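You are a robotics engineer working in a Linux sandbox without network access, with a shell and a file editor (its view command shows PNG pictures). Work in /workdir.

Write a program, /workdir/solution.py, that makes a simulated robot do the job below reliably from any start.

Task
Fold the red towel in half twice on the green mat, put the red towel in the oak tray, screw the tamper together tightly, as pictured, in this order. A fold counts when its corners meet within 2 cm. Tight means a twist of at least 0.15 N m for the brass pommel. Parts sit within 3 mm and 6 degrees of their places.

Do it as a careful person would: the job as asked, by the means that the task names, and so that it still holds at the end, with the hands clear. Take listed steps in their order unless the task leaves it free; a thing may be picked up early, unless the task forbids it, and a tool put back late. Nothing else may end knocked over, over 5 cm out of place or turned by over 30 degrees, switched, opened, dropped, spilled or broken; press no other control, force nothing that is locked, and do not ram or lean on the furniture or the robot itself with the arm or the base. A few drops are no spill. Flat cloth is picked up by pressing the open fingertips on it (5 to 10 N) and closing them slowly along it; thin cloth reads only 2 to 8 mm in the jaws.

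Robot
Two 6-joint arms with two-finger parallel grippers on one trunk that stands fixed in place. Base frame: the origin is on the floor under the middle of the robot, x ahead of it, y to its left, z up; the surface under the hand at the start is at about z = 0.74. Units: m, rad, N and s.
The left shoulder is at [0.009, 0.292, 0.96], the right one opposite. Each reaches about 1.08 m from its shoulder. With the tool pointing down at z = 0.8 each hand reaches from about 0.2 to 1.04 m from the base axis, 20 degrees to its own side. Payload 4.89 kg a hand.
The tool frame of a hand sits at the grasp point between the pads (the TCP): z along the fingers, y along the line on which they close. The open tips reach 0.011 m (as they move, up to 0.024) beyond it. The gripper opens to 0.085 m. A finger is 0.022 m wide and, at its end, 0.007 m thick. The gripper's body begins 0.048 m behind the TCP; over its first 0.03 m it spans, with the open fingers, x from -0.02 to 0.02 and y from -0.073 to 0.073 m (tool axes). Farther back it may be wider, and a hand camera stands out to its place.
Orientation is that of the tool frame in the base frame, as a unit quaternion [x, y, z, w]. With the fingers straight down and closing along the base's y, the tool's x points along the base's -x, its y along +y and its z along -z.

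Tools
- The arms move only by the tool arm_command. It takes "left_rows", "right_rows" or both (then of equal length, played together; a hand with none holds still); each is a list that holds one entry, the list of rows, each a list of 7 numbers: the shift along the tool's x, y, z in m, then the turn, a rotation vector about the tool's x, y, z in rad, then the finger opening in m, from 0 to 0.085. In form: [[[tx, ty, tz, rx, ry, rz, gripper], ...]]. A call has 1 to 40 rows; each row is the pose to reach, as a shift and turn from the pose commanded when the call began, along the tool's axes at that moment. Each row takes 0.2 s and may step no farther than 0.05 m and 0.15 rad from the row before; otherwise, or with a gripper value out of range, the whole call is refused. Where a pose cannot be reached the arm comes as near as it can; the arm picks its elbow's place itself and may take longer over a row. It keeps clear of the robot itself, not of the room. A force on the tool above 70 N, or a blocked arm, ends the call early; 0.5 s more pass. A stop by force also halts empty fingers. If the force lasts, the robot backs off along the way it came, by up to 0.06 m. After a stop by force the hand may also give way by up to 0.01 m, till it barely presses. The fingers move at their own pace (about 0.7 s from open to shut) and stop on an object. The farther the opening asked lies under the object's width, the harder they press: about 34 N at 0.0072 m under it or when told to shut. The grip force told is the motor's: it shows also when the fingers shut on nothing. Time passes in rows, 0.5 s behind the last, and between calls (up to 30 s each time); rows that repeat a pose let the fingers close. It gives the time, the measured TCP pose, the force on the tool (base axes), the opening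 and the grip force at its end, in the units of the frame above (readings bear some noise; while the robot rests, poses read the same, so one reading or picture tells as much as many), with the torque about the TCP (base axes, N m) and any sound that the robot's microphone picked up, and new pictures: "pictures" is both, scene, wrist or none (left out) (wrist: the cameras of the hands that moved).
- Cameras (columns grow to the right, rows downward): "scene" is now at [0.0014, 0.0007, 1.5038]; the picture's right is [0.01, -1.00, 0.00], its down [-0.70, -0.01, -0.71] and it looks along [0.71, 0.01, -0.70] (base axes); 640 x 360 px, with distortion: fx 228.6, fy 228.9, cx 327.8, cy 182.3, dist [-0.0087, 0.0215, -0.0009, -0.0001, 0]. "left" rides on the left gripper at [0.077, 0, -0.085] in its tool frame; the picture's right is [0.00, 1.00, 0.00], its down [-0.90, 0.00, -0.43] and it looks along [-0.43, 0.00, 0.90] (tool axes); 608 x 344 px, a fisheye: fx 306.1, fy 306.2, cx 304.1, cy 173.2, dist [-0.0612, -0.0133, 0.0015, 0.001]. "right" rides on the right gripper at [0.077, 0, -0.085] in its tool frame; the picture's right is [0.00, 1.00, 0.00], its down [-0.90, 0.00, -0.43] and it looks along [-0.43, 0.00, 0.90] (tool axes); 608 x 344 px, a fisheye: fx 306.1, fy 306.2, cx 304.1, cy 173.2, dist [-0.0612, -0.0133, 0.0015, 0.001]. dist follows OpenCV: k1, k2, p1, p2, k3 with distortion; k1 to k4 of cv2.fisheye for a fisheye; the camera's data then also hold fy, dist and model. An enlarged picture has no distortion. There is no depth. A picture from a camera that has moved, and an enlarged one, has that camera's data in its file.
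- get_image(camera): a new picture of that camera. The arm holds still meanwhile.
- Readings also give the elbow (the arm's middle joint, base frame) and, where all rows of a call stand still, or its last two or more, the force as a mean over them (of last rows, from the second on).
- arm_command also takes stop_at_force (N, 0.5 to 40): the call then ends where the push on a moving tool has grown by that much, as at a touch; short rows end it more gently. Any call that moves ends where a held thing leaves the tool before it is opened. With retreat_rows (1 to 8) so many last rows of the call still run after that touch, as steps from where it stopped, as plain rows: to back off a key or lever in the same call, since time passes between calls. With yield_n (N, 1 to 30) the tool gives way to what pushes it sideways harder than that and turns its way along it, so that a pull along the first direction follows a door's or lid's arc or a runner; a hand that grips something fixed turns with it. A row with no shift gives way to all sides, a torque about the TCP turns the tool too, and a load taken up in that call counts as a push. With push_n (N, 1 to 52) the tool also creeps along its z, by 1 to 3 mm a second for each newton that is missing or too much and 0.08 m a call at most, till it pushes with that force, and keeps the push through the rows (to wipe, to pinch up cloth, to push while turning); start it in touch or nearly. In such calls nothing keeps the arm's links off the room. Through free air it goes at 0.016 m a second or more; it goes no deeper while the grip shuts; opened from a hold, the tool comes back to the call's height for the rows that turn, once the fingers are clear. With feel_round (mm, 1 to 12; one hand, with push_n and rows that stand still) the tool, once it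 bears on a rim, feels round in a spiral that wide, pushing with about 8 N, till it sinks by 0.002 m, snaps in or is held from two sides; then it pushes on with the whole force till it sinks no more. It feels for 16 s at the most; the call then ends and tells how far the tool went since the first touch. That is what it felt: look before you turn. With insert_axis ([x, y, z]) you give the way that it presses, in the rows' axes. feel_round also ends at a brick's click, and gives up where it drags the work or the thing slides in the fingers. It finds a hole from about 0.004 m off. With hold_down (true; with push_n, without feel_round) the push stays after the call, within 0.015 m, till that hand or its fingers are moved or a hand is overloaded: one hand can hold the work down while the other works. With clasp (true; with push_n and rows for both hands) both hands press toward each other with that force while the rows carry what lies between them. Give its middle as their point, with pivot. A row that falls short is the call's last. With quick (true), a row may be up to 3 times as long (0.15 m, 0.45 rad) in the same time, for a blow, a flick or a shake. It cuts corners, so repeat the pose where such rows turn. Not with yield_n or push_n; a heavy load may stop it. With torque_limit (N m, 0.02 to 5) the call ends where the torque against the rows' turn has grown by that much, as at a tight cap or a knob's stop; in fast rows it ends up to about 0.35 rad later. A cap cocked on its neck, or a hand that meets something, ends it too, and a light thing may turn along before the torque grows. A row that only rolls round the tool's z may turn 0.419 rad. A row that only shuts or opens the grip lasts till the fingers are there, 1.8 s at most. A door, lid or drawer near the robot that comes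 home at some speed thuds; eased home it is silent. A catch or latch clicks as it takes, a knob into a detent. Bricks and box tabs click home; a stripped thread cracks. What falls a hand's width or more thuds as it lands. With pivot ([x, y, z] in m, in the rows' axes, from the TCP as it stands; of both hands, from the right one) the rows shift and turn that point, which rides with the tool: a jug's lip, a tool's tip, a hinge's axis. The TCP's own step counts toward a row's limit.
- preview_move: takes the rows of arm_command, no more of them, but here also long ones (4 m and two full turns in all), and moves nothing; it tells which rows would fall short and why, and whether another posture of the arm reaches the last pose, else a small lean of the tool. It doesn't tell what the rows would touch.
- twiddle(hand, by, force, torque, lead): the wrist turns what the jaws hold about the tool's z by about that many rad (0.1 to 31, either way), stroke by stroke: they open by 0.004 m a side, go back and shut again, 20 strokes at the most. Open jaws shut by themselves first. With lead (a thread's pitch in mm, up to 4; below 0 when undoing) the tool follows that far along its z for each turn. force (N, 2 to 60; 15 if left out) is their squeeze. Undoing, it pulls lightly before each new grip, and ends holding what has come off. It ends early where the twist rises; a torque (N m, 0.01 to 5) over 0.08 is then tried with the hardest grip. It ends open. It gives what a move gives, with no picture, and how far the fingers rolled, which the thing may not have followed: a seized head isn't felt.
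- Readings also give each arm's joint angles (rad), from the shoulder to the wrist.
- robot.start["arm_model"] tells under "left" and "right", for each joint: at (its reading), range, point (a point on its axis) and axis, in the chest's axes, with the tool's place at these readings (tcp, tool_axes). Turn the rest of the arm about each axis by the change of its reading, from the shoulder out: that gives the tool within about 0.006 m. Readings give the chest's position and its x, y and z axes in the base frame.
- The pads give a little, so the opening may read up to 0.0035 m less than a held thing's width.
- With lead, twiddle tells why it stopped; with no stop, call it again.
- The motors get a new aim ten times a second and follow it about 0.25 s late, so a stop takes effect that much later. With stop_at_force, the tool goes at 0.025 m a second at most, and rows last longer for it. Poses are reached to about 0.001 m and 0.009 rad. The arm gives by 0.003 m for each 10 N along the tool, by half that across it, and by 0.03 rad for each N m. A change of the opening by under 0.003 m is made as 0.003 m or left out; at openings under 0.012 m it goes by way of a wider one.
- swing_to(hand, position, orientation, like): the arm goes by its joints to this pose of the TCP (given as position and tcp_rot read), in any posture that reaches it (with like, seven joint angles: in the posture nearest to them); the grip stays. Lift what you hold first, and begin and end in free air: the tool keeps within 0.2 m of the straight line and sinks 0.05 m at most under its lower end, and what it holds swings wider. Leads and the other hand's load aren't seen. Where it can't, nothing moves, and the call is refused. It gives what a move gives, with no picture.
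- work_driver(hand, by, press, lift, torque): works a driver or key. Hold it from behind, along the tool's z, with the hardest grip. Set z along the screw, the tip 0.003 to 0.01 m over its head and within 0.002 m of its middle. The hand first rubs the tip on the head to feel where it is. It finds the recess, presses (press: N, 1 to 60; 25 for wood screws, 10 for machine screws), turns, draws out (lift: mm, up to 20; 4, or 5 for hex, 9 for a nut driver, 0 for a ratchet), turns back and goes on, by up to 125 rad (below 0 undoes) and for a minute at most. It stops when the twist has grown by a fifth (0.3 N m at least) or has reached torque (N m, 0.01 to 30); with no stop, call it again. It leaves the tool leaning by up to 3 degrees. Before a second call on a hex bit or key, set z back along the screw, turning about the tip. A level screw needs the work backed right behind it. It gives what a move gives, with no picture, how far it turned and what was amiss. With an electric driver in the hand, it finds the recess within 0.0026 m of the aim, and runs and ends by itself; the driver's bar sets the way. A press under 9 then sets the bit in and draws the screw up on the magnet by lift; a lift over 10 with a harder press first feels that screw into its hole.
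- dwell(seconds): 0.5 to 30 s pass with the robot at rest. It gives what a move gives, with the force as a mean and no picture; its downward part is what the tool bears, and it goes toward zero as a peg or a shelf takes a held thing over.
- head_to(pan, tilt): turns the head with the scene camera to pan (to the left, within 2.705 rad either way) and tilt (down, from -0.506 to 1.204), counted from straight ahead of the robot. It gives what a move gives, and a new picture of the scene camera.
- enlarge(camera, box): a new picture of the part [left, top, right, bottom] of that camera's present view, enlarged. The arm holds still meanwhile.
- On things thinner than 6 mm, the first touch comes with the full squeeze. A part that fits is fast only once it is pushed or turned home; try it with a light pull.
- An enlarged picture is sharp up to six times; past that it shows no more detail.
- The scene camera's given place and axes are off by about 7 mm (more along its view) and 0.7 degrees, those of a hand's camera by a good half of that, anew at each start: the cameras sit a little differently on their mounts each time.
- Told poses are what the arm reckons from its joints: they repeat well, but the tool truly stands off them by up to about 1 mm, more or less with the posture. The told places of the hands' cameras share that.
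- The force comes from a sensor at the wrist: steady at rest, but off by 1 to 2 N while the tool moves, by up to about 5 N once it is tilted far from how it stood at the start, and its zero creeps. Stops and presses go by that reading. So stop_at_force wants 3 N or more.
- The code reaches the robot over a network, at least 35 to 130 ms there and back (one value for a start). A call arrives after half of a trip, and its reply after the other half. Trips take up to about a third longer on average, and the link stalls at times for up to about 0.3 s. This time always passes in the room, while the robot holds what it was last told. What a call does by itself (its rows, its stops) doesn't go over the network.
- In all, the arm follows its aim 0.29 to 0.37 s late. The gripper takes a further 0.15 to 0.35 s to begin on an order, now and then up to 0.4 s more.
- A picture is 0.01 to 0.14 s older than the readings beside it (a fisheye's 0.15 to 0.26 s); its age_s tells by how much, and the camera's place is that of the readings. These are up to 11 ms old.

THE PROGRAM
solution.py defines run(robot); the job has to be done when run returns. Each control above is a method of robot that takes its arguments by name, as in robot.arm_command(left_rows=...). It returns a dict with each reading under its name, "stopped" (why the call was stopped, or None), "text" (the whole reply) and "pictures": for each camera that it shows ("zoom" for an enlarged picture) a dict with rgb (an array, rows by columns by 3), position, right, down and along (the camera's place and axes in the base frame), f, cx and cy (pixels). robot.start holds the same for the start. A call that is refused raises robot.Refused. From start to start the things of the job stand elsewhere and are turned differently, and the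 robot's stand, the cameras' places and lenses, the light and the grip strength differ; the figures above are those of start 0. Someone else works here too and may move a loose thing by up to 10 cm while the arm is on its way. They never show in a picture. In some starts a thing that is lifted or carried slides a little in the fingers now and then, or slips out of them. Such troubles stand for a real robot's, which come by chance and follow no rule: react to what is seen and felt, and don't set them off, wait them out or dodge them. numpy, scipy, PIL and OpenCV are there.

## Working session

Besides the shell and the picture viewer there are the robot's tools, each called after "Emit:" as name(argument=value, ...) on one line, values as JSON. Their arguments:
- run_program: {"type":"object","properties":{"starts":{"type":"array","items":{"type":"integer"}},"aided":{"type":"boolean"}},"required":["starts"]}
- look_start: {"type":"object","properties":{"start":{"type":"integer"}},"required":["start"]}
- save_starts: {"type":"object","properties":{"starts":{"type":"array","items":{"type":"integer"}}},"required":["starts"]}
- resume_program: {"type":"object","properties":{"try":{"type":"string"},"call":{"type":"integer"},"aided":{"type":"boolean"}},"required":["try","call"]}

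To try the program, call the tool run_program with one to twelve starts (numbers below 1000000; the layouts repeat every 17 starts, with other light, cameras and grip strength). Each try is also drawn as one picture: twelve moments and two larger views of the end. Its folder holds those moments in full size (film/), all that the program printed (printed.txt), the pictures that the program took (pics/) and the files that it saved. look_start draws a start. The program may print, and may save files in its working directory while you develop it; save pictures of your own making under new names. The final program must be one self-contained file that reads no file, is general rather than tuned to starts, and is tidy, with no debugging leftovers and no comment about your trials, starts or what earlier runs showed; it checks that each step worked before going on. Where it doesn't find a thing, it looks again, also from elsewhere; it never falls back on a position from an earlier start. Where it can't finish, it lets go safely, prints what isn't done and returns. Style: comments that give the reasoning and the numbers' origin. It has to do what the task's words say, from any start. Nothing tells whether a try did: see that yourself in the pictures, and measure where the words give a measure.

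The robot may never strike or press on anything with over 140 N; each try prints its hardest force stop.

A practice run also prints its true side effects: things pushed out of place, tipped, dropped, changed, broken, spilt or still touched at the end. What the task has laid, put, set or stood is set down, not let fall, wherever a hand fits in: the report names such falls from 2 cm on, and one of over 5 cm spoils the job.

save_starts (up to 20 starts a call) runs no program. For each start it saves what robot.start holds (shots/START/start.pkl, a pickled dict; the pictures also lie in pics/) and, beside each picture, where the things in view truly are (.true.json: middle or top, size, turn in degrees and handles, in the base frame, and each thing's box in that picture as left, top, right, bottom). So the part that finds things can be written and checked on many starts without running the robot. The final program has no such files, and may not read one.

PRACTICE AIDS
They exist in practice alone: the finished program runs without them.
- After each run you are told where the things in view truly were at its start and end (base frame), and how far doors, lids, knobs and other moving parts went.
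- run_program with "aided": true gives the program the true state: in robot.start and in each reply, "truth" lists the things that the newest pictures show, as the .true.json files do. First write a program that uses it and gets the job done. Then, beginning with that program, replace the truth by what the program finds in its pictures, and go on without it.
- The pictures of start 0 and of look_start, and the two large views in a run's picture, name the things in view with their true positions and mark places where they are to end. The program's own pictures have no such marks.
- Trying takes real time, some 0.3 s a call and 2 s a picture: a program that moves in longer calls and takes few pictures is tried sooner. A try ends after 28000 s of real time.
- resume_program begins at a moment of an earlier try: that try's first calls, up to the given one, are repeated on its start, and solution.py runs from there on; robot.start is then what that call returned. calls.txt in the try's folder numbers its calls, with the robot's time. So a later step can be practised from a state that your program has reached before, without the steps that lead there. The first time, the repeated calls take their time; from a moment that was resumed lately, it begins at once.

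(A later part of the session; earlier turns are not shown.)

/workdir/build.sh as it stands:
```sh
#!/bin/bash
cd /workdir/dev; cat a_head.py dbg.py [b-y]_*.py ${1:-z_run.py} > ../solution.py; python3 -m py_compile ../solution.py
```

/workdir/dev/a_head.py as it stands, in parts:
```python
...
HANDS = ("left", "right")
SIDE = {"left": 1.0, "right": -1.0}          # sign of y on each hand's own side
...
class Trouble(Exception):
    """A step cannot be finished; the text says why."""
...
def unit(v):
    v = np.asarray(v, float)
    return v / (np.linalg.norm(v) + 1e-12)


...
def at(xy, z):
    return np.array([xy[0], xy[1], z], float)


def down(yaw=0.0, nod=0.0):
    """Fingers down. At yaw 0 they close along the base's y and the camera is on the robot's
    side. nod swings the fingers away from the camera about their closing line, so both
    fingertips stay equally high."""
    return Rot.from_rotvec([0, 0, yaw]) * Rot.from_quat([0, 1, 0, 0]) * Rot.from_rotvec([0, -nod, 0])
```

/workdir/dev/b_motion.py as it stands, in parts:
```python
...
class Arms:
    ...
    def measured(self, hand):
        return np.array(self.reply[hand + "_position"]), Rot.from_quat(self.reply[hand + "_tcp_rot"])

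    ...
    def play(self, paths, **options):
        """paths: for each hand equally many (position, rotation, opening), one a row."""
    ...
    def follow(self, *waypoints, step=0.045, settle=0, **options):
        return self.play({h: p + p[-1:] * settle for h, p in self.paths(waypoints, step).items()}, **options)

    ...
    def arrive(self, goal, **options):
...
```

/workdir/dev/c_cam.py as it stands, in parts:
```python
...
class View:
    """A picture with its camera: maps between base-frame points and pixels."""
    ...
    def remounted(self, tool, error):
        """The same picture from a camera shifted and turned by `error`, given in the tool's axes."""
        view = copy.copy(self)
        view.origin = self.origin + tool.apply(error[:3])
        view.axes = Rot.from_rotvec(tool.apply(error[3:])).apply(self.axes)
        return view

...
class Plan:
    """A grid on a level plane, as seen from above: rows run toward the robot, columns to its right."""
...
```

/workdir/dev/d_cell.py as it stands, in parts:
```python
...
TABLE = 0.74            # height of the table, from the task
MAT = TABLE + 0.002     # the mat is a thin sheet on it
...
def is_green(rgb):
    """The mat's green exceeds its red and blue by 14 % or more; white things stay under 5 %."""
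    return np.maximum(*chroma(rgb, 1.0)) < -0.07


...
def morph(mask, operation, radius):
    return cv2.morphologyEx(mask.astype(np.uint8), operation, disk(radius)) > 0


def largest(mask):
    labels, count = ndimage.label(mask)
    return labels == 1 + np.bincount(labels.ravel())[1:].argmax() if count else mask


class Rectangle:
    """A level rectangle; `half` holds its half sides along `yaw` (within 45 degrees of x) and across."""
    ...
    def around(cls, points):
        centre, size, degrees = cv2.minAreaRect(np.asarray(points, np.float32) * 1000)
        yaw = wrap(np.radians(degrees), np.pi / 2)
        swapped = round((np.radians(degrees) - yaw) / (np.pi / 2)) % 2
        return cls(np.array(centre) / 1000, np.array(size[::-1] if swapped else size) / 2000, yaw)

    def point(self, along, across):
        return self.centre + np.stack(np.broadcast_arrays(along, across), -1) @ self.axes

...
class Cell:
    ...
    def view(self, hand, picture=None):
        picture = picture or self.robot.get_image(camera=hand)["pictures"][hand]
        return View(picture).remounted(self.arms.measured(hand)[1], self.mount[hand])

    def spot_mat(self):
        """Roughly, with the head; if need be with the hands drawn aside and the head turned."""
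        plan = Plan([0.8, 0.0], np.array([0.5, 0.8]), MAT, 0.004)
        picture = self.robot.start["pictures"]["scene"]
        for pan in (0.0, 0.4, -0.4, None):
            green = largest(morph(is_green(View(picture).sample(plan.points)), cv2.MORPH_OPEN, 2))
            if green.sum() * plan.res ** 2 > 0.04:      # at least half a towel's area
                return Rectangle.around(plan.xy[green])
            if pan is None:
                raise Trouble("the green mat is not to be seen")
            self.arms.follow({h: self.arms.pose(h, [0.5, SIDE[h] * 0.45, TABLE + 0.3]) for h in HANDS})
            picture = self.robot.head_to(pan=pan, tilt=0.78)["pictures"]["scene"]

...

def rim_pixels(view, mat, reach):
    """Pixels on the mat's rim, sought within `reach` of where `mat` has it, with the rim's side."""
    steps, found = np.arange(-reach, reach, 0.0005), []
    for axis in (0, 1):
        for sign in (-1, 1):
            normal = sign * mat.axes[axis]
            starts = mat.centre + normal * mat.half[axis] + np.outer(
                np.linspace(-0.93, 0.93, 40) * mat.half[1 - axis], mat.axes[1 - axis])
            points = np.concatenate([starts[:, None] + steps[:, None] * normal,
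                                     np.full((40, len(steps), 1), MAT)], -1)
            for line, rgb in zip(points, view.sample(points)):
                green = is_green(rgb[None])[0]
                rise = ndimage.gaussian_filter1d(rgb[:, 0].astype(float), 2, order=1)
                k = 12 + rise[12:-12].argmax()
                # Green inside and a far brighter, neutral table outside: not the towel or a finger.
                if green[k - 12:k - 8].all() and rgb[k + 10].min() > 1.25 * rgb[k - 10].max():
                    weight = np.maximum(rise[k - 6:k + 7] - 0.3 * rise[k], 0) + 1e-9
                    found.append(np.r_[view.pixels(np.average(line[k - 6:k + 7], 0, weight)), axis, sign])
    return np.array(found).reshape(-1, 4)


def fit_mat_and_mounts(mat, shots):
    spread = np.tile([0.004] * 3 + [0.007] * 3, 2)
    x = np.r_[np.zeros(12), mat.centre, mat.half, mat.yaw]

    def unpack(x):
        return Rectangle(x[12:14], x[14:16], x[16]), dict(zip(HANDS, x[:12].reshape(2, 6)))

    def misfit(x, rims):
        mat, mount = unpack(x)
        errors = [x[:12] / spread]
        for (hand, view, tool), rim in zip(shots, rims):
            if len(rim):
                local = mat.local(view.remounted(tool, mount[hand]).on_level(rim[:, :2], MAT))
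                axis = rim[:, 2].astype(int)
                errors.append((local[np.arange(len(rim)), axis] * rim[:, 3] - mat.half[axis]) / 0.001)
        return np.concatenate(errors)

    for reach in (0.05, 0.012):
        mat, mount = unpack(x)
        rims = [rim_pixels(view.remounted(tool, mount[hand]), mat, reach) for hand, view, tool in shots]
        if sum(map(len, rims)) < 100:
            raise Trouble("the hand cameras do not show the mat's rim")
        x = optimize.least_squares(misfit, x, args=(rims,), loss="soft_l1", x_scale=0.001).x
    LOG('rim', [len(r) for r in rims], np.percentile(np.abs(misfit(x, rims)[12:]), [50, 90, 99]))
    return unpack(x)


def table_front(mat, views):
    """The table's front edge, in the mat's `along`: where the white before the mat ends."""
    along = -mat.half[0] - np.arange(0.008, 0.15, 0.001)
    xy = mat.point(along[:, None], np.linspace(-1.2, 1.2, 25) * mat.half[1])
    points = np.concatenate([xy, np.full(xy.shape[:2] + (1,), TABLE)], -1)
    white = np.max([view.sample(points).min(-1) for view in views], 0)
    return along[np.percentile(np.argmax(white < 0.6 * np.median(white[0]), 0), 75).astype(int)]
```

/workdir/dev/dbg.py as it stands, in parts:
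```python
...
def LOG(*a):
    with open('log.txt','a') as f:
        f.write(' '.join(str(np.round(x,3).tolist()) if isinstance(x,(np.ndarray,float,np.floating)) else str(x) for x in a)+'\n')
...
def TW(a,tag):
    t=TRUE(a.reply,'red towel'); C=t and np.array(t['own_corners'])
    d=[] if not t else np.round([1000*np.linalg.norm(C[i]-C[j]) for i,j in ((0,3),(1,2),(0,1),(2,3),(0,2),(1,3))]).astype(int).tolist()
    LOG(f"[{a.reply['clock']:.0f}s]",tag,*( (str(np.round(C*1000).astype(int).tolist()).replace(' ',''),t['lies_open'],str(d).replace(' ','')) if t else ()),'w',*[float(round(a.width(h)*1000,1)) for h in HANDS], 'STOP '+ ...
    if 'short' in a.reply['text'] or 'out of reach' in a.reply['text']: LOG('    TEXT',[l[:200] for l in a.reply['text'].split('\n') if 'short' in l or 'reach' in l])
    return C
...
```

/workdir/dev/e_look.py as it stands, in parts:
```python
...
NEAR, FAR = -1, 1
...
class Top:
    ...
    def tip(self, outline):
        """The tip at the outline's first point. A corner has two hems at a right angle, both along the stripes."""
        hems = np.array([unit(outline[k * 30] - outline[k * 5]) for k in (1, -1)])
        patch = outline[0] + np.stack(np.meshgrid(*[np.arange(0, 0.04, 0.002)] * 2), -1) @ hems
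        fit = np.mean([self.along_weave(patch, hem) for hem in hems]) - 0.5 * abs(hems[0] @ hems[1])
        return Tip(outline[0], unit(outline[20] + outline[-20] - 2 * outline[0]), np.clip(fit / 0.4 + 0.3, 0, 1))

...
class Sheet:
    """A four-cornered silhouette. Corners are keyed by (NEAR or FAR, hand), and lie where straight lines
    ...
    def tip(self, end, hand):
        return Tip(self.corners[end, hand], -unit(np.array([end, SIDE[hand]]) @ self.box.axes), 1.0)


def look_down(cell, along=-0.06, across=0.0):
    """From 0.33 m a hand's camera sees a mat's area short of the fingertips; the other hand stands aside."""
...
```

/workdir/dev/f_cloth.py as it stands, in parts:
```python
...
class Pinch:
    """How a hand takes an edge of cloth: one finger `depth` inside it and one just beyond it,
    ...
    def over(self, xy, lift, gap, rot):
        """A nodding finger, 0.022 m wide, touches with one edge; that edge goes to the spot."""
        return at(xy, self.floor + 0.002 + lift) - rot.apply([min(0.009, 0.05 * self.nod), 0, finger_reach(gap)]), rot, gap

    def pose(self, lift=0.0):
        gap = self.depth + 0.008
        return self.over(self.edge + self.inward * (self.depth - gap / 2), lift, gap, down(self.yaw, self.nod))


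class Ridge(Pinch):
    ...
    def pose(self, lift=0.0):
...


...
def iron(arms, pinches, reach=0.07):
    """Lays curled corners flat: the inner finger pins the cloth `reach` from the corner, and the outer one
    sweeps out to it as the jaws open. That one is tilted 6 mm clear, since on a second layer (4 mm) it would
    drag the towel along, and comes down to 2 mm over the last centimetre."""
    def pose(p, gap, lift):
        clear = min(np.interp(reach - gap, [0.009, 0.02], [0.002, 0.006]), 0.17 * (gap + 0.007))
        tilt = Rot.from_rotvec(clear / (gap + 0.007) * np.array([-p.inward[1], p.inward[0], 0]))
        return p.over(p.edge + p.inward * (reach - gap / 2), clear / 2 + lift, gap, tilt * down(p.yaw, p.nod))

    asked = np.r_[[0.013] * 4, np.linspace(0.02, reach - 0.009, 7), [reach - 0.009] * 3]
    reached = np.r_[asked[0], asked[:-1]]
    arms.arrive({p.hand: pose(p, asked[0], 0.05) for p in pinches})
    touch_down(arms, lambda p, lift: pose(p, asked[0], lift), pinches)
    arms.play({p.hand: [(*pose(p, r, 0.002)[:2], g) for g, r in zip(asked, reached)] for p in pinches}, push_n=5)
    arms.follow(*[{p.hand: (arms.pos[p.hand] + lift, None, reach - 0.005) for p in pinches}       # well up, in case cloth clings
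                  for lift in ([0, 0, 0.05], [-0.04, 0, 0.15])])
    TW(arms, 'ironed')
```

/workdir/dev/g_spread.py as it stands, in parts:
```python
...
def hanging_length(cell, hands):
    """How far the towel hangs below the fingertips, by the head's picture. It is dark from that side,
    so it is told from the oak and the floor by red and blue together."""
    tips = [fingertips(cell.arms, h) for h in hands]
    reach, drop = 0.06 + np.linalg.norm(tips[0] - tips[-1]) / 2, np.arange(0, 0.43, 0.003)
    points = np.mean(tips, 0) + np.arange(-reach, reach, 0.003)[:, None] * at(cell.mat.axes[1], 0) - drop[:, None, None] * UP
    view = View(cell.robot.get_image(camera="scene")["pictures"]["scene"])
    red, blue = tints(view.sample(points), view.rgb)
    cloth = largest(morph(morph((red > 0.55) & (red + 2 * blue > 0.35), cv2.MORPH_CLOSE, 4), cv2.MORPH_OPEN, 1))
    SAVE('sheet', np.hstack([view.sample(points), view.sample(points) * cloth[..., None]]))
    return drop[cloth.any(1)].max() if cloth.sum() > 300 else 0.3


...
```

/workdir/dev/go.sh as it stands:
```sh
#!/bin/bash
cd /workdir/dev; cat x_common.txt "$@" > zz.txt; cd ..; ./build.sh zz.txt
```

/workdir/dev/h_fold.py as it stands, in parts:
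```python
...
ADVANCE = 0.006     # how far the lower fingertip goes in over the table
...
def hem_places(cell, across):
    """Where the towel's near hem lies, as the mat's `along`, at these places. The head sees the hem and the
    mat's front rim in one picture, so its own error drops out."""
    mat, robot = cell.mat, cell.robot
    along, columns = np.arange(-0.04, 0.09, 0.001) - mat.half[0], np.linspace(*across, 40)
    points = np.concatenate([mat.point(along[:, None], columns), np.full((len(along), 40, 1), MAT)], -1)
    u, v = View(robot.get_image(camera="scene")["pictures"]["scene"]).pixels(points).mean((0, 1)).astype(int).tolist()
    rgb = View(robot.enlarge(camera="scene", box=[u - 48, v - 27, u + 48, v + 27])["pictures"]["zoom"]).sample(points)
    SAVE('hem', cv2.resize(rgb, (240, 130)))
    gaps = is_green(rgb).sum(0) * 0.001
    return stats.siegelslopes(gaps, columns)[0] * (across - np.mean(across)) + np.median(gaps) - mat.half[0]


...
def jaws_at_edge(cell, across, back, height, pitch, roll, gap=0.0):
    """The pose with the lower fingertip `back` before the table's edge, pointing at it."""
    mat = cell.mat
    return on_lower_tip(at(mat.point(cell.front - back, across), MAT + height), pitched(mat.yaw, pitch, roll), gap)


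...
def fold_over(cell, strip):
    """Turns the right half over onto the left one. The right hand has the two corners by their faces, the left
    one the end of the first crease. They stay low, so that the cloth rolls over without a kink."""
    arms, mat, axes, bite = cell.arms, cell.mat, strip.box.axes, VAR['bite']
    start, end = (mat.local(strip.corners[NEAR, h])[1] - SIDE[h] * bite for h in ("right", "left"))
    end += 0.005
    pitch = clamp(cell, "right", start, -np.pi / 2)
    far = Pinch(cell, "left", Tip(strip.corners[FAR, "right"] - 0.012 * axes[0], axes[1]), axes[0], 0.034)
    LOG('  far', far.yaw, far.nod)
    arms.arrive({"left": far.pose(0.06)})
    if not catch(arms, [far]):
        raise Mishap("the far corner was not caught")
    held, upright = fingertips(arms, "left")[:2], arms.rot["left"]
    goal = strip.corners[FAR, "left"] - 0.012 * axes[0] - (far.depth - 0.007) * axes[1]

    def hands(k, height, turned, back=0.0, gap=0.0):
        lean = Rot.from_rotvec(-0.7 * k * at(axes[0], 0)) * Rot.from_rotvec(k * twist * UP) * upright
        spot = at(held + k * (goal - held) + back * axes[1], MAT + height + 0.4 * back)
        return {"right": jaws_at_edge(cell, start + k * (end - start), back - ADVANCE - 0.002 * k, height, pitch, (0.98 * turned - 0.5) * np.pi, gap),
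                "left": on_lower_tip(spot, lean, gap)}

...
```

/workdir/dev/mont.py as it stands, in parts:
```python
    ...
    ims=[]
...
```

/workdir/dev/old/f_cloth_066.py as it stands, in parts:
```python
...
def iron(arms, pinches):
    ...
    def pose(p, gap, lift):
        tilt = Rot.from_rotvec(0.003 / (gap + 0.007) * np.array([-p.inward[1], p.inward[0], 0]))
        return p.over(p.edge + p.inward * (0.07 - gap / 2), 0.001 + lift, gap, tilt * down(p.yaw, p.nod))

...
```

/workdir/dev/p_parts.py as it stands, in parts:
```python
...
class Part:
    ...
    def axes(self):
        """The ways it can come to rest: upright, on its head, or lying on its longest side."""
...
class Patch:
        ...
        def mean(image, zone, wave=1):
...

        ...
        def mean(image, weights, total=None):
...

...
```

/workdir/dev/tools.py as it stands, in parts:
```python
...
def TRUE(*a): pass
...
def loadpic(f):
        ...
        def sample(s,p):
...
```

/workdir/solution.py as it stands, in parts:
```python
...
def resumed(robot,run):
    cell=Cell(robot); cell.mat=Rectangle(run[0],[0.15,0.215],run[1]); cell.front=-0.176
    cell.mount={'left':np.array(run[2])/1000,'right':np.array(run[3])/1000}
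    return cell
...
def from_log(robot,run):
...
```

```bash
cd /workdir; cat > dev/stages.py <<'E'
import sys,re,ast,numpy as np
C=lambda l: np.array(ast.literal_eval(re.search(r'\[\[.*?\]\]',l).group(0)),float)
A={}
for d in sys.argv[1:]:
    L=open(d+'/log.txt').read().split('\n')
    for i,l in enumerate(L):
        if re.match(r'\[\d+s\] over \[',l):
            j=max(k for k in range(i) if re.match(r'\[\d+s\] look',L[k])); S=C(L[j])
            sh=np.array(re.findall(r'\[(-?\d+), (-?\d+)\] (\d+)',L[j+1])[-4:],float)
            left=np.argsort(-S[:,1])[:2]; right=np.argsort(-S[:,1])[2:]
            f=lambda v:'%3d,%3d'%(v[0],v[1])
            out=[('seenL',S[left].mean(0)[:2]-sh[0,:2]),('seenR',S[right].mean(0)[:2]-sh[1,:2]),('drag',(C(l)-S)[left].mean(0))]
            n={}
            for m in L[i:]:
                g=re.match(r'\[\d+s\] (\w+( tray)?) \[',m)
                if 'MISHAP' in m: break
                if g:
                    t=g.group(1); n[t]=n.get(t,0)+1; t+=str(n[t])
                    if t in('over1','free1','ironed1','clamped1','laid1','shut1','laid2','free2','END1'): P=C(m); out.append((t,P[right].mean(0)-P[left].mean(0)))
            print(d[5:].ljust(13),' | '.join(f(v) for t,v in out))
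            for t,v in out: A.setdefault(t,[]).append(v[:2])
print(' '*13,' | '.join(t.ljust(7) for t in A)); print('mean'.ljust(13),' | '.join('%3.0f,%3.0f'%tuple(np.mean(v,0)) for v in A.values())); print('std'.ljust(13),' | '.join('%3.0f,%3.0f'%tuple(np.std(v,0)) for v in A.values()))
E
python3 dev/stages.py runs/06[67]_*; cat > /tmp/sm.py <<'E'
exec(open('/workdir/dev/tools.py').read())
for r in ('067_start138','066_start121'):
    fs=sorted(glob.glob(f'/workdir/runs/{r}/pics/*scene*.png')); print(fs[:2])
    v=View(loadpic(fs[0])); plan=Plan([0.8,0.0],np.array([0.5,0.8]),MAT,0.004); rgb=v.sample(plan.points)
    green=largest(morph(is_green(rgb),cv2.MORPH_OPEN,2)); m=Rectangle.around(plan.xy[green]); print(m.centre,m.half*2,m.yaw)
    cv2.imwrite(f'/tmp/{r}.png',np.hstack([rgb,rgb*green[...,None]])[...,::-1])
cv2.imwrite('/workdir/m.png',np.hstack([cv2.imread('/tmp/067_start138.png'),cv2.imread('/tmp/066_start121.png')]))
E
python3 /tmp/sm.py; ls runs/067_start138/pics | head
```

```text
066_start120    3, -5 |   6,  4 |   2,  1 |   5,  1 |   3, -2 |   1, -1 |   1,  0 |   9,  5 |   8,  3 |   8,  3 |   3,  0 |   2,  0
066_start121    6, -7 |  12,  4 |   3, -1 |  10,  3 |   3,  1 |   1, -1 |   4,  2 |  10,  7 |  10,  8 |  10,  8 |   5,  0 |   5, -1
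066_start122    8, -3 |  -1,  4 |   5, -5 |   0,  6 |  -1,  7 |  -4,  8 |  -2, 11 |  -4, 32 |  -5, 33 |  -2, 18 |  -5,  8 |  -5,  8
066_start123    7,  0 |   4,  6 |  -1, -5 |  14,  2 |  11,  4 |  11,  3 |  17,  7 |  19,  8 |  20,  8 |  20,  9 |  19,  3 |  19,  3
066_start124    4,  0 |   4,  5 |   4, -1 |   4, -6 |   4, -5 |   4, -6 |  11, -2 |  16, 19 |  16, 22 |  18, -1 |   9, -4 |   7, -2
066_start125    8, -2 |   6,  1 |  -2, -5 |  11,  5 |   3,  4 |   1,  2 |   3,  5 |   7,  6 |  10,  5 |  12,  6 |   7,  2 |   6,  3
066_start127    4, -4 |   0,  6 |   4, -3 |   3,  1 |  -2,  1 |  -5,  0 |  -1,  4 |   3, 10 |   5,  8 |   7,  9 |   2,  1 |   1,  1
066_start131    9,-10 |   5,  6 |   4,  5 |  -4, -3 |  -3, -5 |  -1, -6 |   0, -6 |   9,  0 |   7,  0 |   7, -4 |   0, -4 |  -1, -4
067_start132    4, -8 |   3,  6 |   4,  2 |   1,  0 |   0,  0 |   0,  0 |   0,  3 |  -1,  2 |  -1,  2 |  -2,  1 |  -6,  0 |  -7, -1
067_start133    3, -9 |   2,  0 |   4,  0 |   8,  7 |  12, 10 |   9,  7 |  10, 10 |  14, 10 |  16, 10 |  18,  9 |  15,  6 |  14,  5
067_start136    3, -3 |   6,  2 |   2, -3 |  10,  5 |   4,  5 |   4,  5 |   8,  9 |  12,  8 |  12,  8 |  13,  9 |   8,  4 |   7,  3
067_start141    6,-11 |   5,  0 |   9, -2 |   1, 14 |   2, 14 |   0, 14 |   0, 15 |   3, 16 |   2, 16 |   6, 17 |   9, 16 |   8, 16
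067_start143    1, -8 |   4,  3 |   6,  3 |   0,  1 |   2,  3 |   3,  2 |   4,  4 |   9,  6 |   8,  5 |  10,  5 |  11, 10 |  13, 12
067_start145    7,-12 |   5,  4 |   7,  2 |   3,  5 |   1, 10 |  -2,  9 |   1, 12 |   5, 13 |   5, 13 |   4, 13 |   5,  8 |   5,  6
067_start147    7, -8 |   4,  5 |   4,  1 |   0,  1 |  -2,  2 |  -1,  1 |   3,  7 |  -1, 31 |   1, 31 |   6, 11 |  -2,  3 |  -3,  3
              seenL   | seenR   | drag    | over1   | free1   | ironed1 | clamped1 | laid1   | shut1   | laid2   | free2   | END1   
mean            6, -6 |   5,  4 |   4, -1 |   5,  3 |   3,  4 |   1,  3 |   4,  6 |   7, 12 |   8, 12 |   9,  8 |   5,  4 |   5,  4
std             2,  4 |   3,  2 |   3,  3 |   5,  5 |   4,  5 |   4,  5 |   5,  5 |   6,  9 |   7, 10 |   6,  6 |   7,  5 |   7,  5
['/workdir/runs/067_start138/pics/000_scene.png']
[ 0.88999988 -0.00200003] [0.30799994 0.42799994] 0.0
['/workdir/runs/066_start121/pics/000_scene.png', '/workdir/runs/066_start121/pics/022_scene.png']
[0.84716394 0.00201517] [0.29100644 0.41818536] -0.01817980286531684
000_left.json
000_left.png
000_right.json
000_right.png
000_scene.json
000_scene.png
001_left.json
001_left.png
001_right.json
001_right.png
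```

```bash
cd /workdir; cat > dev/weak.py <<'E'
import sys,re,ast,numpy as np
C=lambda l: np.array(ast.literal_eval(re.search(r'\[\[.*?\]\]',l).group(0)),float)
for d in sys.argv[1:]:
    L=open(d+'/log.txt').read().split('\n'); out={1:[],3:[]}
    for i,l in enumerate(L):
        if re.match(r'\[\d+s\] look',l) and i+1<len(L) and 'sheet' in L[i+1]:
            share=float(L[i+1].split()[1]); P=C(l)
            sh=np.array(re.findall(r'\[(-?\d+), (-?\d+)\] (\d+)',L[i+1])[-4:],float)
            for c in out:
                if share<0.85: out[c].append('.'.ljust(1)); continue
                k=np.linalg.norm(sh[:,:2]-P[c,:2],axis=1).argmin()
                out[c].append('%s%s%d/%d'%('NNFF'[k],'' if share>0.94 else '~',np.linalg.norm(sh[k,:2]-P[c,:2]),P[c,2]-743))
        elif '] ironed' in l:
            for c in out: out[c].append('i')
        elif '] lifted' in l:
            P=C(l)
            for c in out: out[c].append('H' if P[c,2]>1060 else '-')
    if out[1]:
        w=[max(len(a),len(b)) for a,b in zip(out[1],out[3])]
        for c in out: print(d[5:].ljust(13) if c==1 else ' '*13,' '.join(x.ljust(k) for x,k in zip(out[c],w)))
E
python3 dev/weak.py runs/06[67]_* | cut -c1-260
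```

```text
066_start120  . H . H F~61/10 - N4/4   i N3/5   . i . . i .
              . H . - N~3/0   H F34/18 i F10/15 . i . . i .
066_start121  . H . H . - N5/0   i N3/0   H F31/15 i F8/17 i F7/17 - N~8/0  H F37/16 i F9/15 i F8/15 . i . . i .
              . H . - . H F34/18 i F11/15 - N9/0   i N10/0 i N13/0 H F~37/7 - N14/0  i N13/0 i N13/0 . i . . i .
066_start122  . - . H F24/16 i F9/14 . i . . i .
              . H . - N3/0   i N2/0  . i . . i .
066_start123  . H . - N~14/5 H F25/16 i F12/13 . i . . i .
              . H . H F~14/3 - N3/0   i N3/0   . i . . i .
066_start124  . - . H . - . H F26/18 i F13/16 i . . - . - . H . H . - N~5/10  H F4/6   i F4/7   i F7/7 . i . . i .
              . - . - . H . - N8/0   i N8/0   i . . - . - . H . - . H F~20/12 - N18/16 i N20/17 i N6/1 . i . . i .
066_start125  . - . H . - N~5/4   H F10/9  i F4/6   i F4/6 . i . . i .
              . H . - . H F~30/14 - N15/10 i N15/10 i N9/4 . i . . i .
066_start126  . H . - N~5/1   H F~25/12 - N~4/0   H F21/11 i F13/13 i F13/13 - N3/0   i N3/0  i N2/0  - N3/-1 i N2/0  - N3/0  i N4/0  i N3/0  . H . H . H .
              . - . H F~18/15 - N~20/13 H F~46/16 - N18/13 i N20/13 i N14/12 H F28/11 i F23/0 i F23/0 H F28/0 i F28/0 H F32/0 i F34/0 i F19/0 . H . - . - .
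066_start127  . H . H F39/19 i F12/19 . i . . i .
              . H . - N3/0   i N3/0   . i . . i .
066_start128  . H . - . - N~17/8  H F~24/16 - N19/5  H F~34/18 - N17/3  i N16/3 i N19/0 - . H F~31/12 - N17/3 i N17/4 i N19/0 - . H F~48/20 H .
              . H . H . H F~32/21 - N~43/0  H F44/11 - N~6/7   H F19/11 i F13/2 i F13/1 - . - N~14/9  H F20/9 i F13/0 i F14/1 - . - N~16/9  - .
066_start129  . H . - . H . - . - F~73/1 - N12/0 i N12/0 i N21/1 H F30/17 i F14/13 i F14/13 . - . H . H .
              . H . - . - . H . - N~7/6  H F22/8 i F13/1 i F15/1 - N16/9  i N17/9  i N10/6  . - . - . - .
066_start130  . H . H . - N~10/0  - N4/0   i N5/0   i N17/0  H F~30/4 - N11/2  i N10/2  i N22/0  - N13/8  i N13/8 i N13/8 i N10/5 . H . - . .
              . H . - . H F~24/14 H F24/11 i F10/12 i F16/15 - N~7/0  H F28/10 i F16/13 i F16/14 H F25/12 i F21/4 i F18/8 i F18/8 . - . H . .
066_start131  . H . H . - N~48/7  H F49/10 - N1/0   i N2/0   . i . . i .
              . H . - . H F~33/12 - N12/0  H F27/14 i F14/19 . i . . i .
067_start132  . H . - N5/2   i N5/2   . i . . i .
              . H . H F16/11 i F12/11 . i . . i .
067_start133  . H . H F43/24 i F25/25 . i . . i .
              . H . - N9/0   i N7/0   . i . . i .
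067_start134  . H . - . H F~40/18 - N~8/2  H F~28/16 - N~14/2 H . - N~17/3 H . - N~15/2 - N~15/2  - N14/3 i N13/3 i N16/0 - N11/0 i N12/0 i N14/0
              . H . H . - N~48/0  - F~69/1 - N~52/0  H F~69/8 - . - F~61/3 - . H F~64/1 - F~29/34 H F2/0  i F1/0  i F2/0  H F23/0 i F27/0 i F27/0
067_start135  . - . H F9/2  i F8/2  i F7/2  - N6/0  i . H . H F~33/8  - N9/0  i N9/0  i N14/0 . - . H F24/9 i F22/1 i F21/2 - N17/10 i N18/10 i N11/11
              . H . - N9/16 i N8/16 i N9/16 H F18/8 i . H . - N~27/18 H F17/0 i F29/0 i F30/0 . H . - N16/0 i N15/0 i N27/0 H F25/16 i F19/14 i F20/14
067_start136  . H . H . - . H F13/8 i F8/2 . i . . i .
              . H . - . - . - N2/0  i N2/0 . i . . i .
067_start137  . H . H . - N2/0   i N3/0   . . - . - . H . - . - N~5/11  H F8/0   i F5/0   i F4/0 - N4/5  i N3/5  i N4/5  H F14/13 i F9/1  i F10/1
              . H . - . H F31/18 i F13/17 . . - . - . - . - . H F~26/27 - N12/14 i N12/14 i N9/8 H F19/9 i F16/7 i F15/6 - N14/2  i N13/2 i N12/0
067_start141  . - . H F22/10 i F15/9 . i . . i .
              . H . - N4/0   i N3/0  . i . . i .
067_start143  . H . H . - N4/0   i N4/0   . i . . i .
              . - . - . H F32/21 i F14/13 . i . . i .
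067_start145  . H . - . - N13/5 i N13/5 i N14/1 H F27/16 i F20/7 i F16/9 H F22/12 i F25/9 i F23/8 - N18/4 i N16/4 i N16/0 - N16/0 i N17/0 i N18/0 H F~48/9 i F22/13 i F19/9 i F17/10 i F18/10 . i . . i .
              . H . H . H F10/2 i F5/0  i F4/0  - N6/7   i N6/7  i N7/8  - N7/8   i N8/8  i N8/8  H F5/12 i F2/3  i F2/3  H F17/5 i F11/0 i F11/0 - N~12/9 i N12/9  i N12/9 i N12/9  i N7/9   . i . . i .
067_start146  . H . - . - N3/2  i N3/2  i N4/2  H . H . - . . - . H . - . - N~12/0  H F26/16 i F18/7 i F16/7 i F16/7
              . H . - . H F29/0 i F33/0 i F34/0 - . H . H . . - . H . - . H F~50/17 - N11/0  i N10/0 i N11/0 i N11/0
067_start147  . H . - . H . - N~11/10 H F~19/11 - N11/10 i N12/10 i N9/6   H F~27/10 i F16/9 i F12/1 i F12/1 - N11/9 i N10/9 i N6/7  . i . . i .
              . H . H . - . H F~67/1  - N~2/1   H F28/18 i F11/10 i F12/10 - N~10/8  i N8/8  i N9/8  i N9/6  H F18/9 i F13/2 i F13/2 . i . . i .
```

```bash
cd /workdir; grep -n -e ' 22[0-9]\.[0-9] s' runs/066_start129/calls.txt; grep -A1 'look' runs/066_start129/log.txt | grep -A1 -e '^\[2[012]' | cut -c1-170; cat > dev/exp18.txt <<'E'
def pat2(cell,p,s0=0.015,s1=0.028,push=5):
    arms=cell.arms; rot=down(p.yaw,p.nod); h=p.hand
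    P=lambda s,z: {h:p.over(p.edge+p.inward*s,z,0,rot)}
    arms.arrive(P(s0-0.004,0.05),settle=3)
    arms.follow(P(s0,0.02),P(s1,0.006),P(s1,0.002),step=0.004); TW(arms,'down')
    arms.play({h:[(arms.pos[h],arms.rot[h],0)]*4},push_n=push); TW(arms,'pressed')
    arms.follow(P(s1,0.06),settle=2); TW(arms,'up')
def run(robot):
    cell=from_log(robot,'066_start129'); sh=Sheet(look_down(cell))
    for k in range(2):
        p=Pinch(cell,'right',sh.tip(NEAR,'right'),-sh.box.axes[1]); LOG(p.yaw,p.nod,p.inward)
        pat2(cell,p); sh=Sheet(look_down(cell))
    p=Pinch(cell,'left',sh.tip(FAR,'left'),sh.box.axes[1]); LOG(p.yaw,p.nod,p.inward)
    pat2(cell,p); sh=Sheet(look_down(cell))
E
dev/go.sh exp18.txt
```

```text
113:113 222.2 s arm_command
114:114 224.1 s arm_command
115:115 224.2 s preview_move
116:116 226.4 s arm_command
117:117 226.6 s get_image
118:118 226.9 s preview_move
119:119 227.1 s preview_move
120:120 227.2 s preview_move
121:121 228.2 s arm_command
[212s] look [[716,198,752],[713,-143,743],[958,-150,743],[948,188,751]] 0.98 [232,245,341,338,424,406] w 85.1 39.5 
  sheet 1.021 box [253, 365] -0.0 d [247, 246] w [363, 365] [711, 208] 4 [710, -155] 8 [958, 208] 17 [957, -157] 5
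--
[226s] look [[716,198,752],[713,-143,743],[958,-149,743],[949,192,744]] 0.98 [233,245,341,341,423,410] w 85.1 40.0 
  sheet 1.02 box [252, 364] -0.0 d [245, 247] w [363, 361] [711, 207] 4 [709, -155] 9 [956, 204] 9 [957, -156] 4
```

Emit:
resume_program(try="runs/066_start129", call=117, aided=true)

```text
start 129: the program ran to its end; ended at 274 s after 27 calls; force stops 0; side effects: none; picture: runs/068_start129/film.png
truly, at the start (base frame, m): red towel middle [0.903, 0.003, 0.763], its own corners [[0.847, -0.022, 0.743], [0.929, -0.102, 0.761], [0.949, -0.042, 0.749], [0.892, 0.107, 0.743]], 22% lying open; green mat top [0.845, 0.005, 0.742], turned -90.0 degrees; towel tray top [0.828, 0.324, 0.746], turned -89.0 degrees; tamping disc middle [0.976, -0.301, 0.777], turned 133.0 degrees; blue levelling collar middle [0.875, -0.304, 0.745], turned -64.0 degrees; walnut tamper grip middle [0.783, -0.327, 0.758], turned 38.0 degrees; brass pommel middle [0.75, -0.262, 0.749], turned -146.0 degrees; brass crown disc middle [0.755, -0.481, 0.745], turned -90.0 degrees; new seal middle [0.775, -0.403, 0.745], turned -90.0 degrees; knurled nut middle [0.755, -0.553, 0.748], turned -90.0 degrees; cracked seal middle [0.86, -0.403, 0.745], turned -90.0 degrees; yellow tray middle [0.82, -0.66, 0.751], turned -90.0 degrees; oak tray middle [0.828, 0.324, 0.754], turned -89.0 degrees
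truly, at the end (base frame, m): red towel middle [0.834, 0.025, 0.743], its own corners [[0.716, 0.198, 0.752], [0.713, -0.146, 0.743], [0.958, -0.149, 0.743], [0.952, 0.195, 0.747]], 98% lying open; green mat top [0.845, 0.005, 0.742], turned -90.0 degrees; towel tray top [0.828, 0.324, 0.746], turned -89.0 degrees; tamping disc middle [0.976, -0.301, 0.777], turned 133.0 degrees; blue levelling collar middle [0.875, -0.304, 0.745], turned -64.0 degrees; walnut tamper grip middle [0.783, -0.327, 0.758], turned 38.0 degrees; brass pommel middle [0.75, -0.262, 0.749], turned -146.0 degrees; new seal middle [0.775, -0.403, 0.745], turned -90.0 degrees; cracked seal middle [0.86, -0.403, 0.745], turned -90.0 degrees; brass crown disc middle [0.755, -0.481, 0.745], turned -90.0 degrees; knurled nut middle [0.755, -0.553, 0.748], turned -90.0 degrees; yellow tray middle [0.82, -0.66, 0.751], turned -90.0 degrees; leaflet middle [1.109, -0.57, 0.873], turned -90.0 degrees; oak tray middle [0.828, 0.324, 0.754], turned -89.0 degrees; leaflet middle [1.178, -0.121, 0.873], turned -100.0 degrees
```

```bash
cd /workdir; cut -c1-170 runs/068*/log.txt
```

```text
[228s] look [[716,198,752],[713,-143,743],[958,-149,743],[949,192,744]] 0.98 [233,245,341,341,423,410] w 85.1 40.0 
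  sheet 1.024 box [253, 364] -0.0 d [245, 249] w [363, 362] [712, 208] 4 [710, -155] 8 [958, 206] 9 [959, -156] 5
2.352 0.0 [0.71, 0.704]
[237s] down [[716,198,752],[712,-145,743],[958,-149,743],[949,192,744]] 0.98 [233,246,343,341,423,412] w 85.1 0.0 
[238s] pressed [[716,198,752],[713,-145,743],[958,-149,743],[949,192,744]] 0.98 [233,245,343,341,423,411] w 85.1 0.0 
[240s] up [[716,198,752],[712,-145,743],[958,-149,743],[949,192,744]] 0.98 [233,246,343,341,423,412] w 85.1 0.0 
[245s] look [[716,198,752],[712,-145,743],[958,-149,743],[949,192,744]] 0.98 [233,246,343,341,423,412] w 85.1 40.0 
  sheet 1.022 box [253, 364] -0.0 d [246, 249] w [363, 361] [711, 208] 4 [709, -155] 7 [957, 205] 8 [958, -156] 5
2.355 0.0 [0.708, 0.706]
[253s] down [[716,198,752],[712,-145,743],[958,-149,743],[949,192,744]] 0.98 [233,246,343,341,423,412] w 85.1 0.0 
[255s] pressed [[716,198,752],[712,-146,743],[958,-149,743],[949,192,744]] 0.98 [233,246,344,341,423,413] w 85.1 0.0 
[257s] up [[716,198,752],[713,-146,743],[958,-149,743],[949,192,744]] 0.98 [233,245,344,341,423,412] w 85.1 0.0 
[261s] look [[716,198,752],[713,-146,743],[958,-149,743],[949,192,744]] 0.98 [233,245,344,341,423,412] w 85.1 40.0 
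  sheet 1.022 box [253, 364] -0.0 d [246, 249] w [363, 362] [711, 208] 4 [709, -155] 6 [957, 205] 9 [959, -156] 5
-0.789 0.07 [-0.71, -0.705]
[268s] down [[716,198,752],[713,-146,743],[958,-149,743],[949,193,743]] 0.98 [233,245,344,342,423,413] w 0.0 40.0 
[270s] pressed [[716,198,752],[713,-146,743],[958,-149,743],[952,196,743]] 0.98 [236,245,344,345,423,417] w 0.0 40.0 
[271s] up [[716,198,752],[713,-146,743],[958,-149,743],[952,195,747]] 0.98 [236,245,344,344,423,416] w 0.0 40.0 
[274s] look [[716,198,752],[713,-146,743],[958,-149,743],[952,195,747]] 0.98 [236,245,344,344,423,416] w 85.1 40.0 
  sheet 1.02 box [252, 364] 0.0 d [245, 247] w [363, 361] [711, 208] 5 [709, -155] 7 [957, 205] 6 [957, -155] 4
```

```bash
cd /workdir/dev; cp d_cell.py old/d_cell_067.py; grep -n 'scene' *.py | grep -v -e '^exp' -e ctest -e ptest -e vis0 -e base0 | cut -c1-170
python3 - <<'E'
def sub(f,a,b,n=1):
    s=open(f).read(); assert s.count(a)>=1,(f,a); open(f,'w').write(s.replace(a,b) if n==0 else s.replace(a,b,n))
s=open('d_cell.py').read()
i=s.index('    def spot_mat(self):'); j=s.index('def rim_pixels')
s=s[:i]+'''    def head_view(self, box=None):
        """The head's picture, or an enlarged part of it, turned so that it agrees with the hands about the mat."""
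        reply = self.robot.enlarge(camera="scene", box=box) if box else self.robot.get_image(camera="scene")
        return View(reply["pictures"]["zoom" if box else "scene"]).remounted(Rot.identity(), self.mount["head"])

    def spot_mat(self):
        """Roughly, with the head; if need be with the hands drawn aside and the head turned."""
        head = View(self.robot.start["pictures"]["scene"])
        for pan in (0.0, 0.4, -0.4):
            if mat := green_patch([head]):
                return mat, head
            self.arms.follow({h: self.arms.pose(h, [0.5, SIDE[h] * 0.45, TABLE + 0.3]) for h in HANDS})
            head = View(self.robot.head_to(pan=pan, tilt=0.78)["pictures"]["scene"])
        raise Trouble("the green mat is not to be seen")

    def survey(self):
        """The hand cameras are some 4 mm and 0.4 degrees off their told mounts. The mat's rim
        must come out the same from every pose, which gives both the mounts and the mat."""
        arms, (rough, head), shots = self.arms, self.spot_mat(), []
        mat = rough
        for along, across, height, yaw in ((0.03, 0.17, 0.25, 3.0), (-0.04, 0.15, 0.22, 1.5), (-0.05, 0.17, 0.30, 0)) * 2:
            reply = arms.follow({h: arms.pose(h, at(mat.point(along, SIDE[h] * across), MAT + height),
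                                              -SIDE[h] * yaw, 0.085) for h in HANDS}, settle=2, pictures="wrist")
            shots += [(h, View(reply["pictures"][h]), arms.measured(h)[1]) for h in HANDS]
            if yaw == 0:
                mat = green_patch([view for _, view, _ in shots]) or mat
                if fit := fit_mat_and_mounts(mat, shots):
                    break
        else:
            raise Trouble("the hand cameras do not show the mat's rim")
        self.mat, self.mount = fit
        seen, true = (unit(at(m.centre, MAT) - head.origin) for m in (rough, self.mat))
        self.mount["head"] = np.r_[0, 0, 0, np.cross(seen, true)]
        self.front = table_front(self.mat, [view.remounted(tool, self.mount[h]) for h, view, tool in shots[-2:]])
        LOG('mat', self.mat.centre, self.mat.half * 2, self.mat.yaw, 'front', self.front, 'true', TRUE(self.robot.start, 'green mat'))
        LOG('mount', *[self.mount[h] * 1000 for h in (*HANDS, 'head')]); LOG('rough', rough.centre, rough.half * 2, mat.centre, mat.half * 2)


def green_patch(views):
    """The rectangle around the mat's green, or None if less than half a towel's area of it shows."""
    plan = Plan([0.8, 0.0], np.array([0.5, 0.8]), MAT, 0.004)
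    green = largest(np.any([morph(is_green(view.sample(plan.points)), cv2.MORPH_OPEN, 2) for view in views], 0))
    return Rectangle.around(plan.xy[green]) if green.sum() * plan.res ** 2 > 0.04 else None


'''+s[j:]
s=s.replace('''def fit_mat_and_mounts(mat, shots):
''','''def fit_mat_and_mounts(mat, shots):
    """None unless all four sides of the rim were seen."""
''').replace('for reach in (0.05, 0.012):','for reach in (0.035, 0.012):').replace('''        if sum(map(len, rims)) < 100:
            raise Trouble("the hand cameras do not show the mat's rim")
''','''        sides = np.unique(np.concatenate(rims)[:, 2:], axis=0, return_counts=True)[1]
        if len(sides) < 4 or sides.min() < 15:
            return None
''')
open('d_cell.py','w').write(s)
sub('g_spread.py','View(cell.robot.get_image(camera="scene")["pictures"]["scene"])','cell.head_view()')
sub('h_fold.py','View(robot.get_image(camera="scene")["pictures"]["scene"])','cell.head_view()')
sub('h_fold.py','View(robot.enlarge(camera="scene", box=[u - 48, v - 27, u + 48, v + 27])["pictures"]["zoom"])','cell.head_view([u - 48, v - 27, u + 48, v + 27])')
sub('h_fold.py','    mat, robot = cell.mat, cell.robot\n','    mat = cell.mat\n')
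sub('h_fold.py','back - ADVANCE - 0.002 * k','back - ADVANCE + 0.003 * k')
sub('h_fold.py','    end += 0.005\n','    end += 0.001\n')
sub('x_common.txt',"'right':np.array(run[3])/1000}","'right':np.array(run[3][:6])/1000,'head':np.array(run[3][6:] or [0]*6)/1000}")
s=open('f_cloth.py').read()
s=s.replace('''That one is tilted 6 mm clear, since on a second layer (4 mm) it would
    drag the towel along, and comes down to 2 mm over the last centimetre."""''','''That one is tilted 3 mm clear, so as not to drag the towel."""''')
s=s.replace('''        clear = min(np.interp(reach - gap, [0.009, 0.02], [0.002, 0.006]), 0.17 * (gap + 0.007))
''','').replace('clear / (gap + 0.007)','0.003 / (gap + 0.007)').replace('clear / 2 + lift','0.001 + lift')
open('f_cloth.py','w').write(s)
E
cat > /tmp/sv.py <<'E'
exec(open('/workdir/dev/tools.py').read())
for r in sorted(glob.glob('/workdir/runs/06[67]_*')):
    shots=[]
    for k in (1,2,3):
        for h in HANDS:
            p=loadpic(f'{r}/pics/00{k}_{h}.png'); v=View(p)
            A=np.array([[0,1,0],[-0.9023,0,-0.4311],[-0.4311,0,0.9023]]); tool=Rot.from_matrix(v.axes.T@A); shots.append((h,v,tool))
    head=View(loadpic(r+'/pics/000_scene.png')); rough=green_patch([head]); m=green_patch([v for _,v,_ in shots]); LOG=lambda *a:0
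    fit=fit_mat_and_mounts(m,shots)
    print(r[-12:],*[(x*1000).round().astype(int) for x in (rough.centre-fit[0].centre,rough.half*2,m.centre-fit[0].centre,m.half*2,fit[0].centre,fit[0].half*2)])
E
python3 /tmp/sv.py
```

```text
d_cell.py:73:        picture = self.robot.start["pictures"]["scene"]
d_cell.py:81:            picture = self.robot.head_to(pan=pan, tilt=0.78)["pictures"]["scene"]
g_spread.py:19:    view = View(cell.robot.get_image(camera="scene")["pictures"]["scene"])
h_fold.py:48:    u, v = View(robot.get_image(camera="scene")["pictures"]["scene"]).pixels(points).mean((0, 1)).astype(int).tolist()
h_fold.py:49:    rgb = View(robot.enlarge(camera="scene", box=[u - 48, v - 27, u + 48, v + 27])["pictures"]["zoom"]).sample(points)Traceback (most recent call last):
  File "/tmp/sv.py", line 6, in <module>
    p=loadpic(f'{r}/pics/00{k}_{h}.png'); v=View(p)
  File "<string>", line 10, in loadpic
FileNotFoundError: [Errno 2] No such file or directory: '/workdir/runs/066_start120/pics/002_left.json'
```

```bash
cd /workdir; ls; ls dev; wc -l dev/*.py; cat dev/go.sh dev/build.sh; ls runs | tail -30
```

```text
__pycache__
build.sh
dev
m.png
m2.png
m_right.png
m_scene.png
pics
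runs
shots
solution.py
start0
a_head.py
b_motion.py
base0.py
bias.py
blunt.py
c_cam.py
claims
corners.py
cover.py
ctest.py
ctest2.py
ctest3.py
d_cell.py
dbg.py
e_look.py
exp1.py
exp10.txt
exp11.txt
exp12.txt
exp13.txt
exp14.txt
exp15.txt
exp16.txt
exp17.txt
exp18.txt
exp2.py
exp3.txt
exp4.txt
exp5.txt
exp6.txt
exp7.txt
exp7_lib.txt
exp8.txt
exp8_lib.txt
exp9.txt
exp9_lib.txt
exputil.py
f_cloth.py
g_spread.py
go.sh
h_fold.py
hooks.py
kin.py
ktest.py
mont.py
near.py
old
outcomes.py
p_parts.py
pinches.py
plib.py
poltest.py
ptest.py
ptest2.py
ptest3.py
ptest4.py
ptest5.py
ptop.py
q_tamper.py
rounds.py
short.py
show.sh
stages.py
stripes.py
t_lib.txt
tools.py
tops.py
truth.py
vis0.py
weak.py
x_common.txt
z_run.py
zz.txt
    52 dev/a_head.py
   157 dev/b_motion.py
    48 dev/base0.py
    22 dev/bias.py
    16 dev/blunt.py
    69 dev/c_cam.py
    22 dev/corners.py
     9 dev/cover.py
    28 dev/ctest.py
    10 dev/ctest2.py
     6 dev/ctest3.py
   171 dev/d_cell.py
    37 dev/dbg.py
   193 dev/e_look.py
    76 dev/exp1.py
    16 dev/exp2.py
    44 dev/exputil.py
   156 dev/f_cloth.py
   192 dev/g_spread.py
   257 dev/h_fold.py
    11 dev/hooks.py
    43 dev/kin.py
    20 dev/ktest.py
    17 dev/mont.py
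     9 dev/near.py
    28 dev/outcomes.py
   180 dev/p_parts.py
    17 dev/pinches.py
    14 dev/plib.py
    30 dev/poltest.py
    28 dev/ptest.py
    22 dev/ptest2.py
    19 dev/ptest3.py
    13 dev/ptest4.py
     9 dev/ptest5.py
    20 dev/ptop.py
   407 dev/q_tamper.py
    13 dev/rounds.py
    14 dev/short.py
    22 dev/stages.py
    14 dev/stripes.py
    25 dev/tools.py
     7 dev/tops.py
    16 dev/truth.py
    18 dev/vis0.py
    20 dev/weak.py
    29 dev/z_run.py
  2646 total
#!/bin/bash
cd /workdir/dev; cat x_common.txt "$@" > zz.txt; cd ..; ./build.sh zz.txt
065_start21
065_start22
065_start24
065_start26
065_start27
066_start120
066_start121
066_start122
066_start123
066_start124
066_start125
066_start126
066_start127
066_start128
066_start129
066_start130
066_start131
067_start132
067_start133
067_start134
067_start135
067_start136
067_start137
067_start138
067_start141
067_start143
067_start145
067_start146
067_start147
068_start129cat: dev/build.sh: No such file or directory
```

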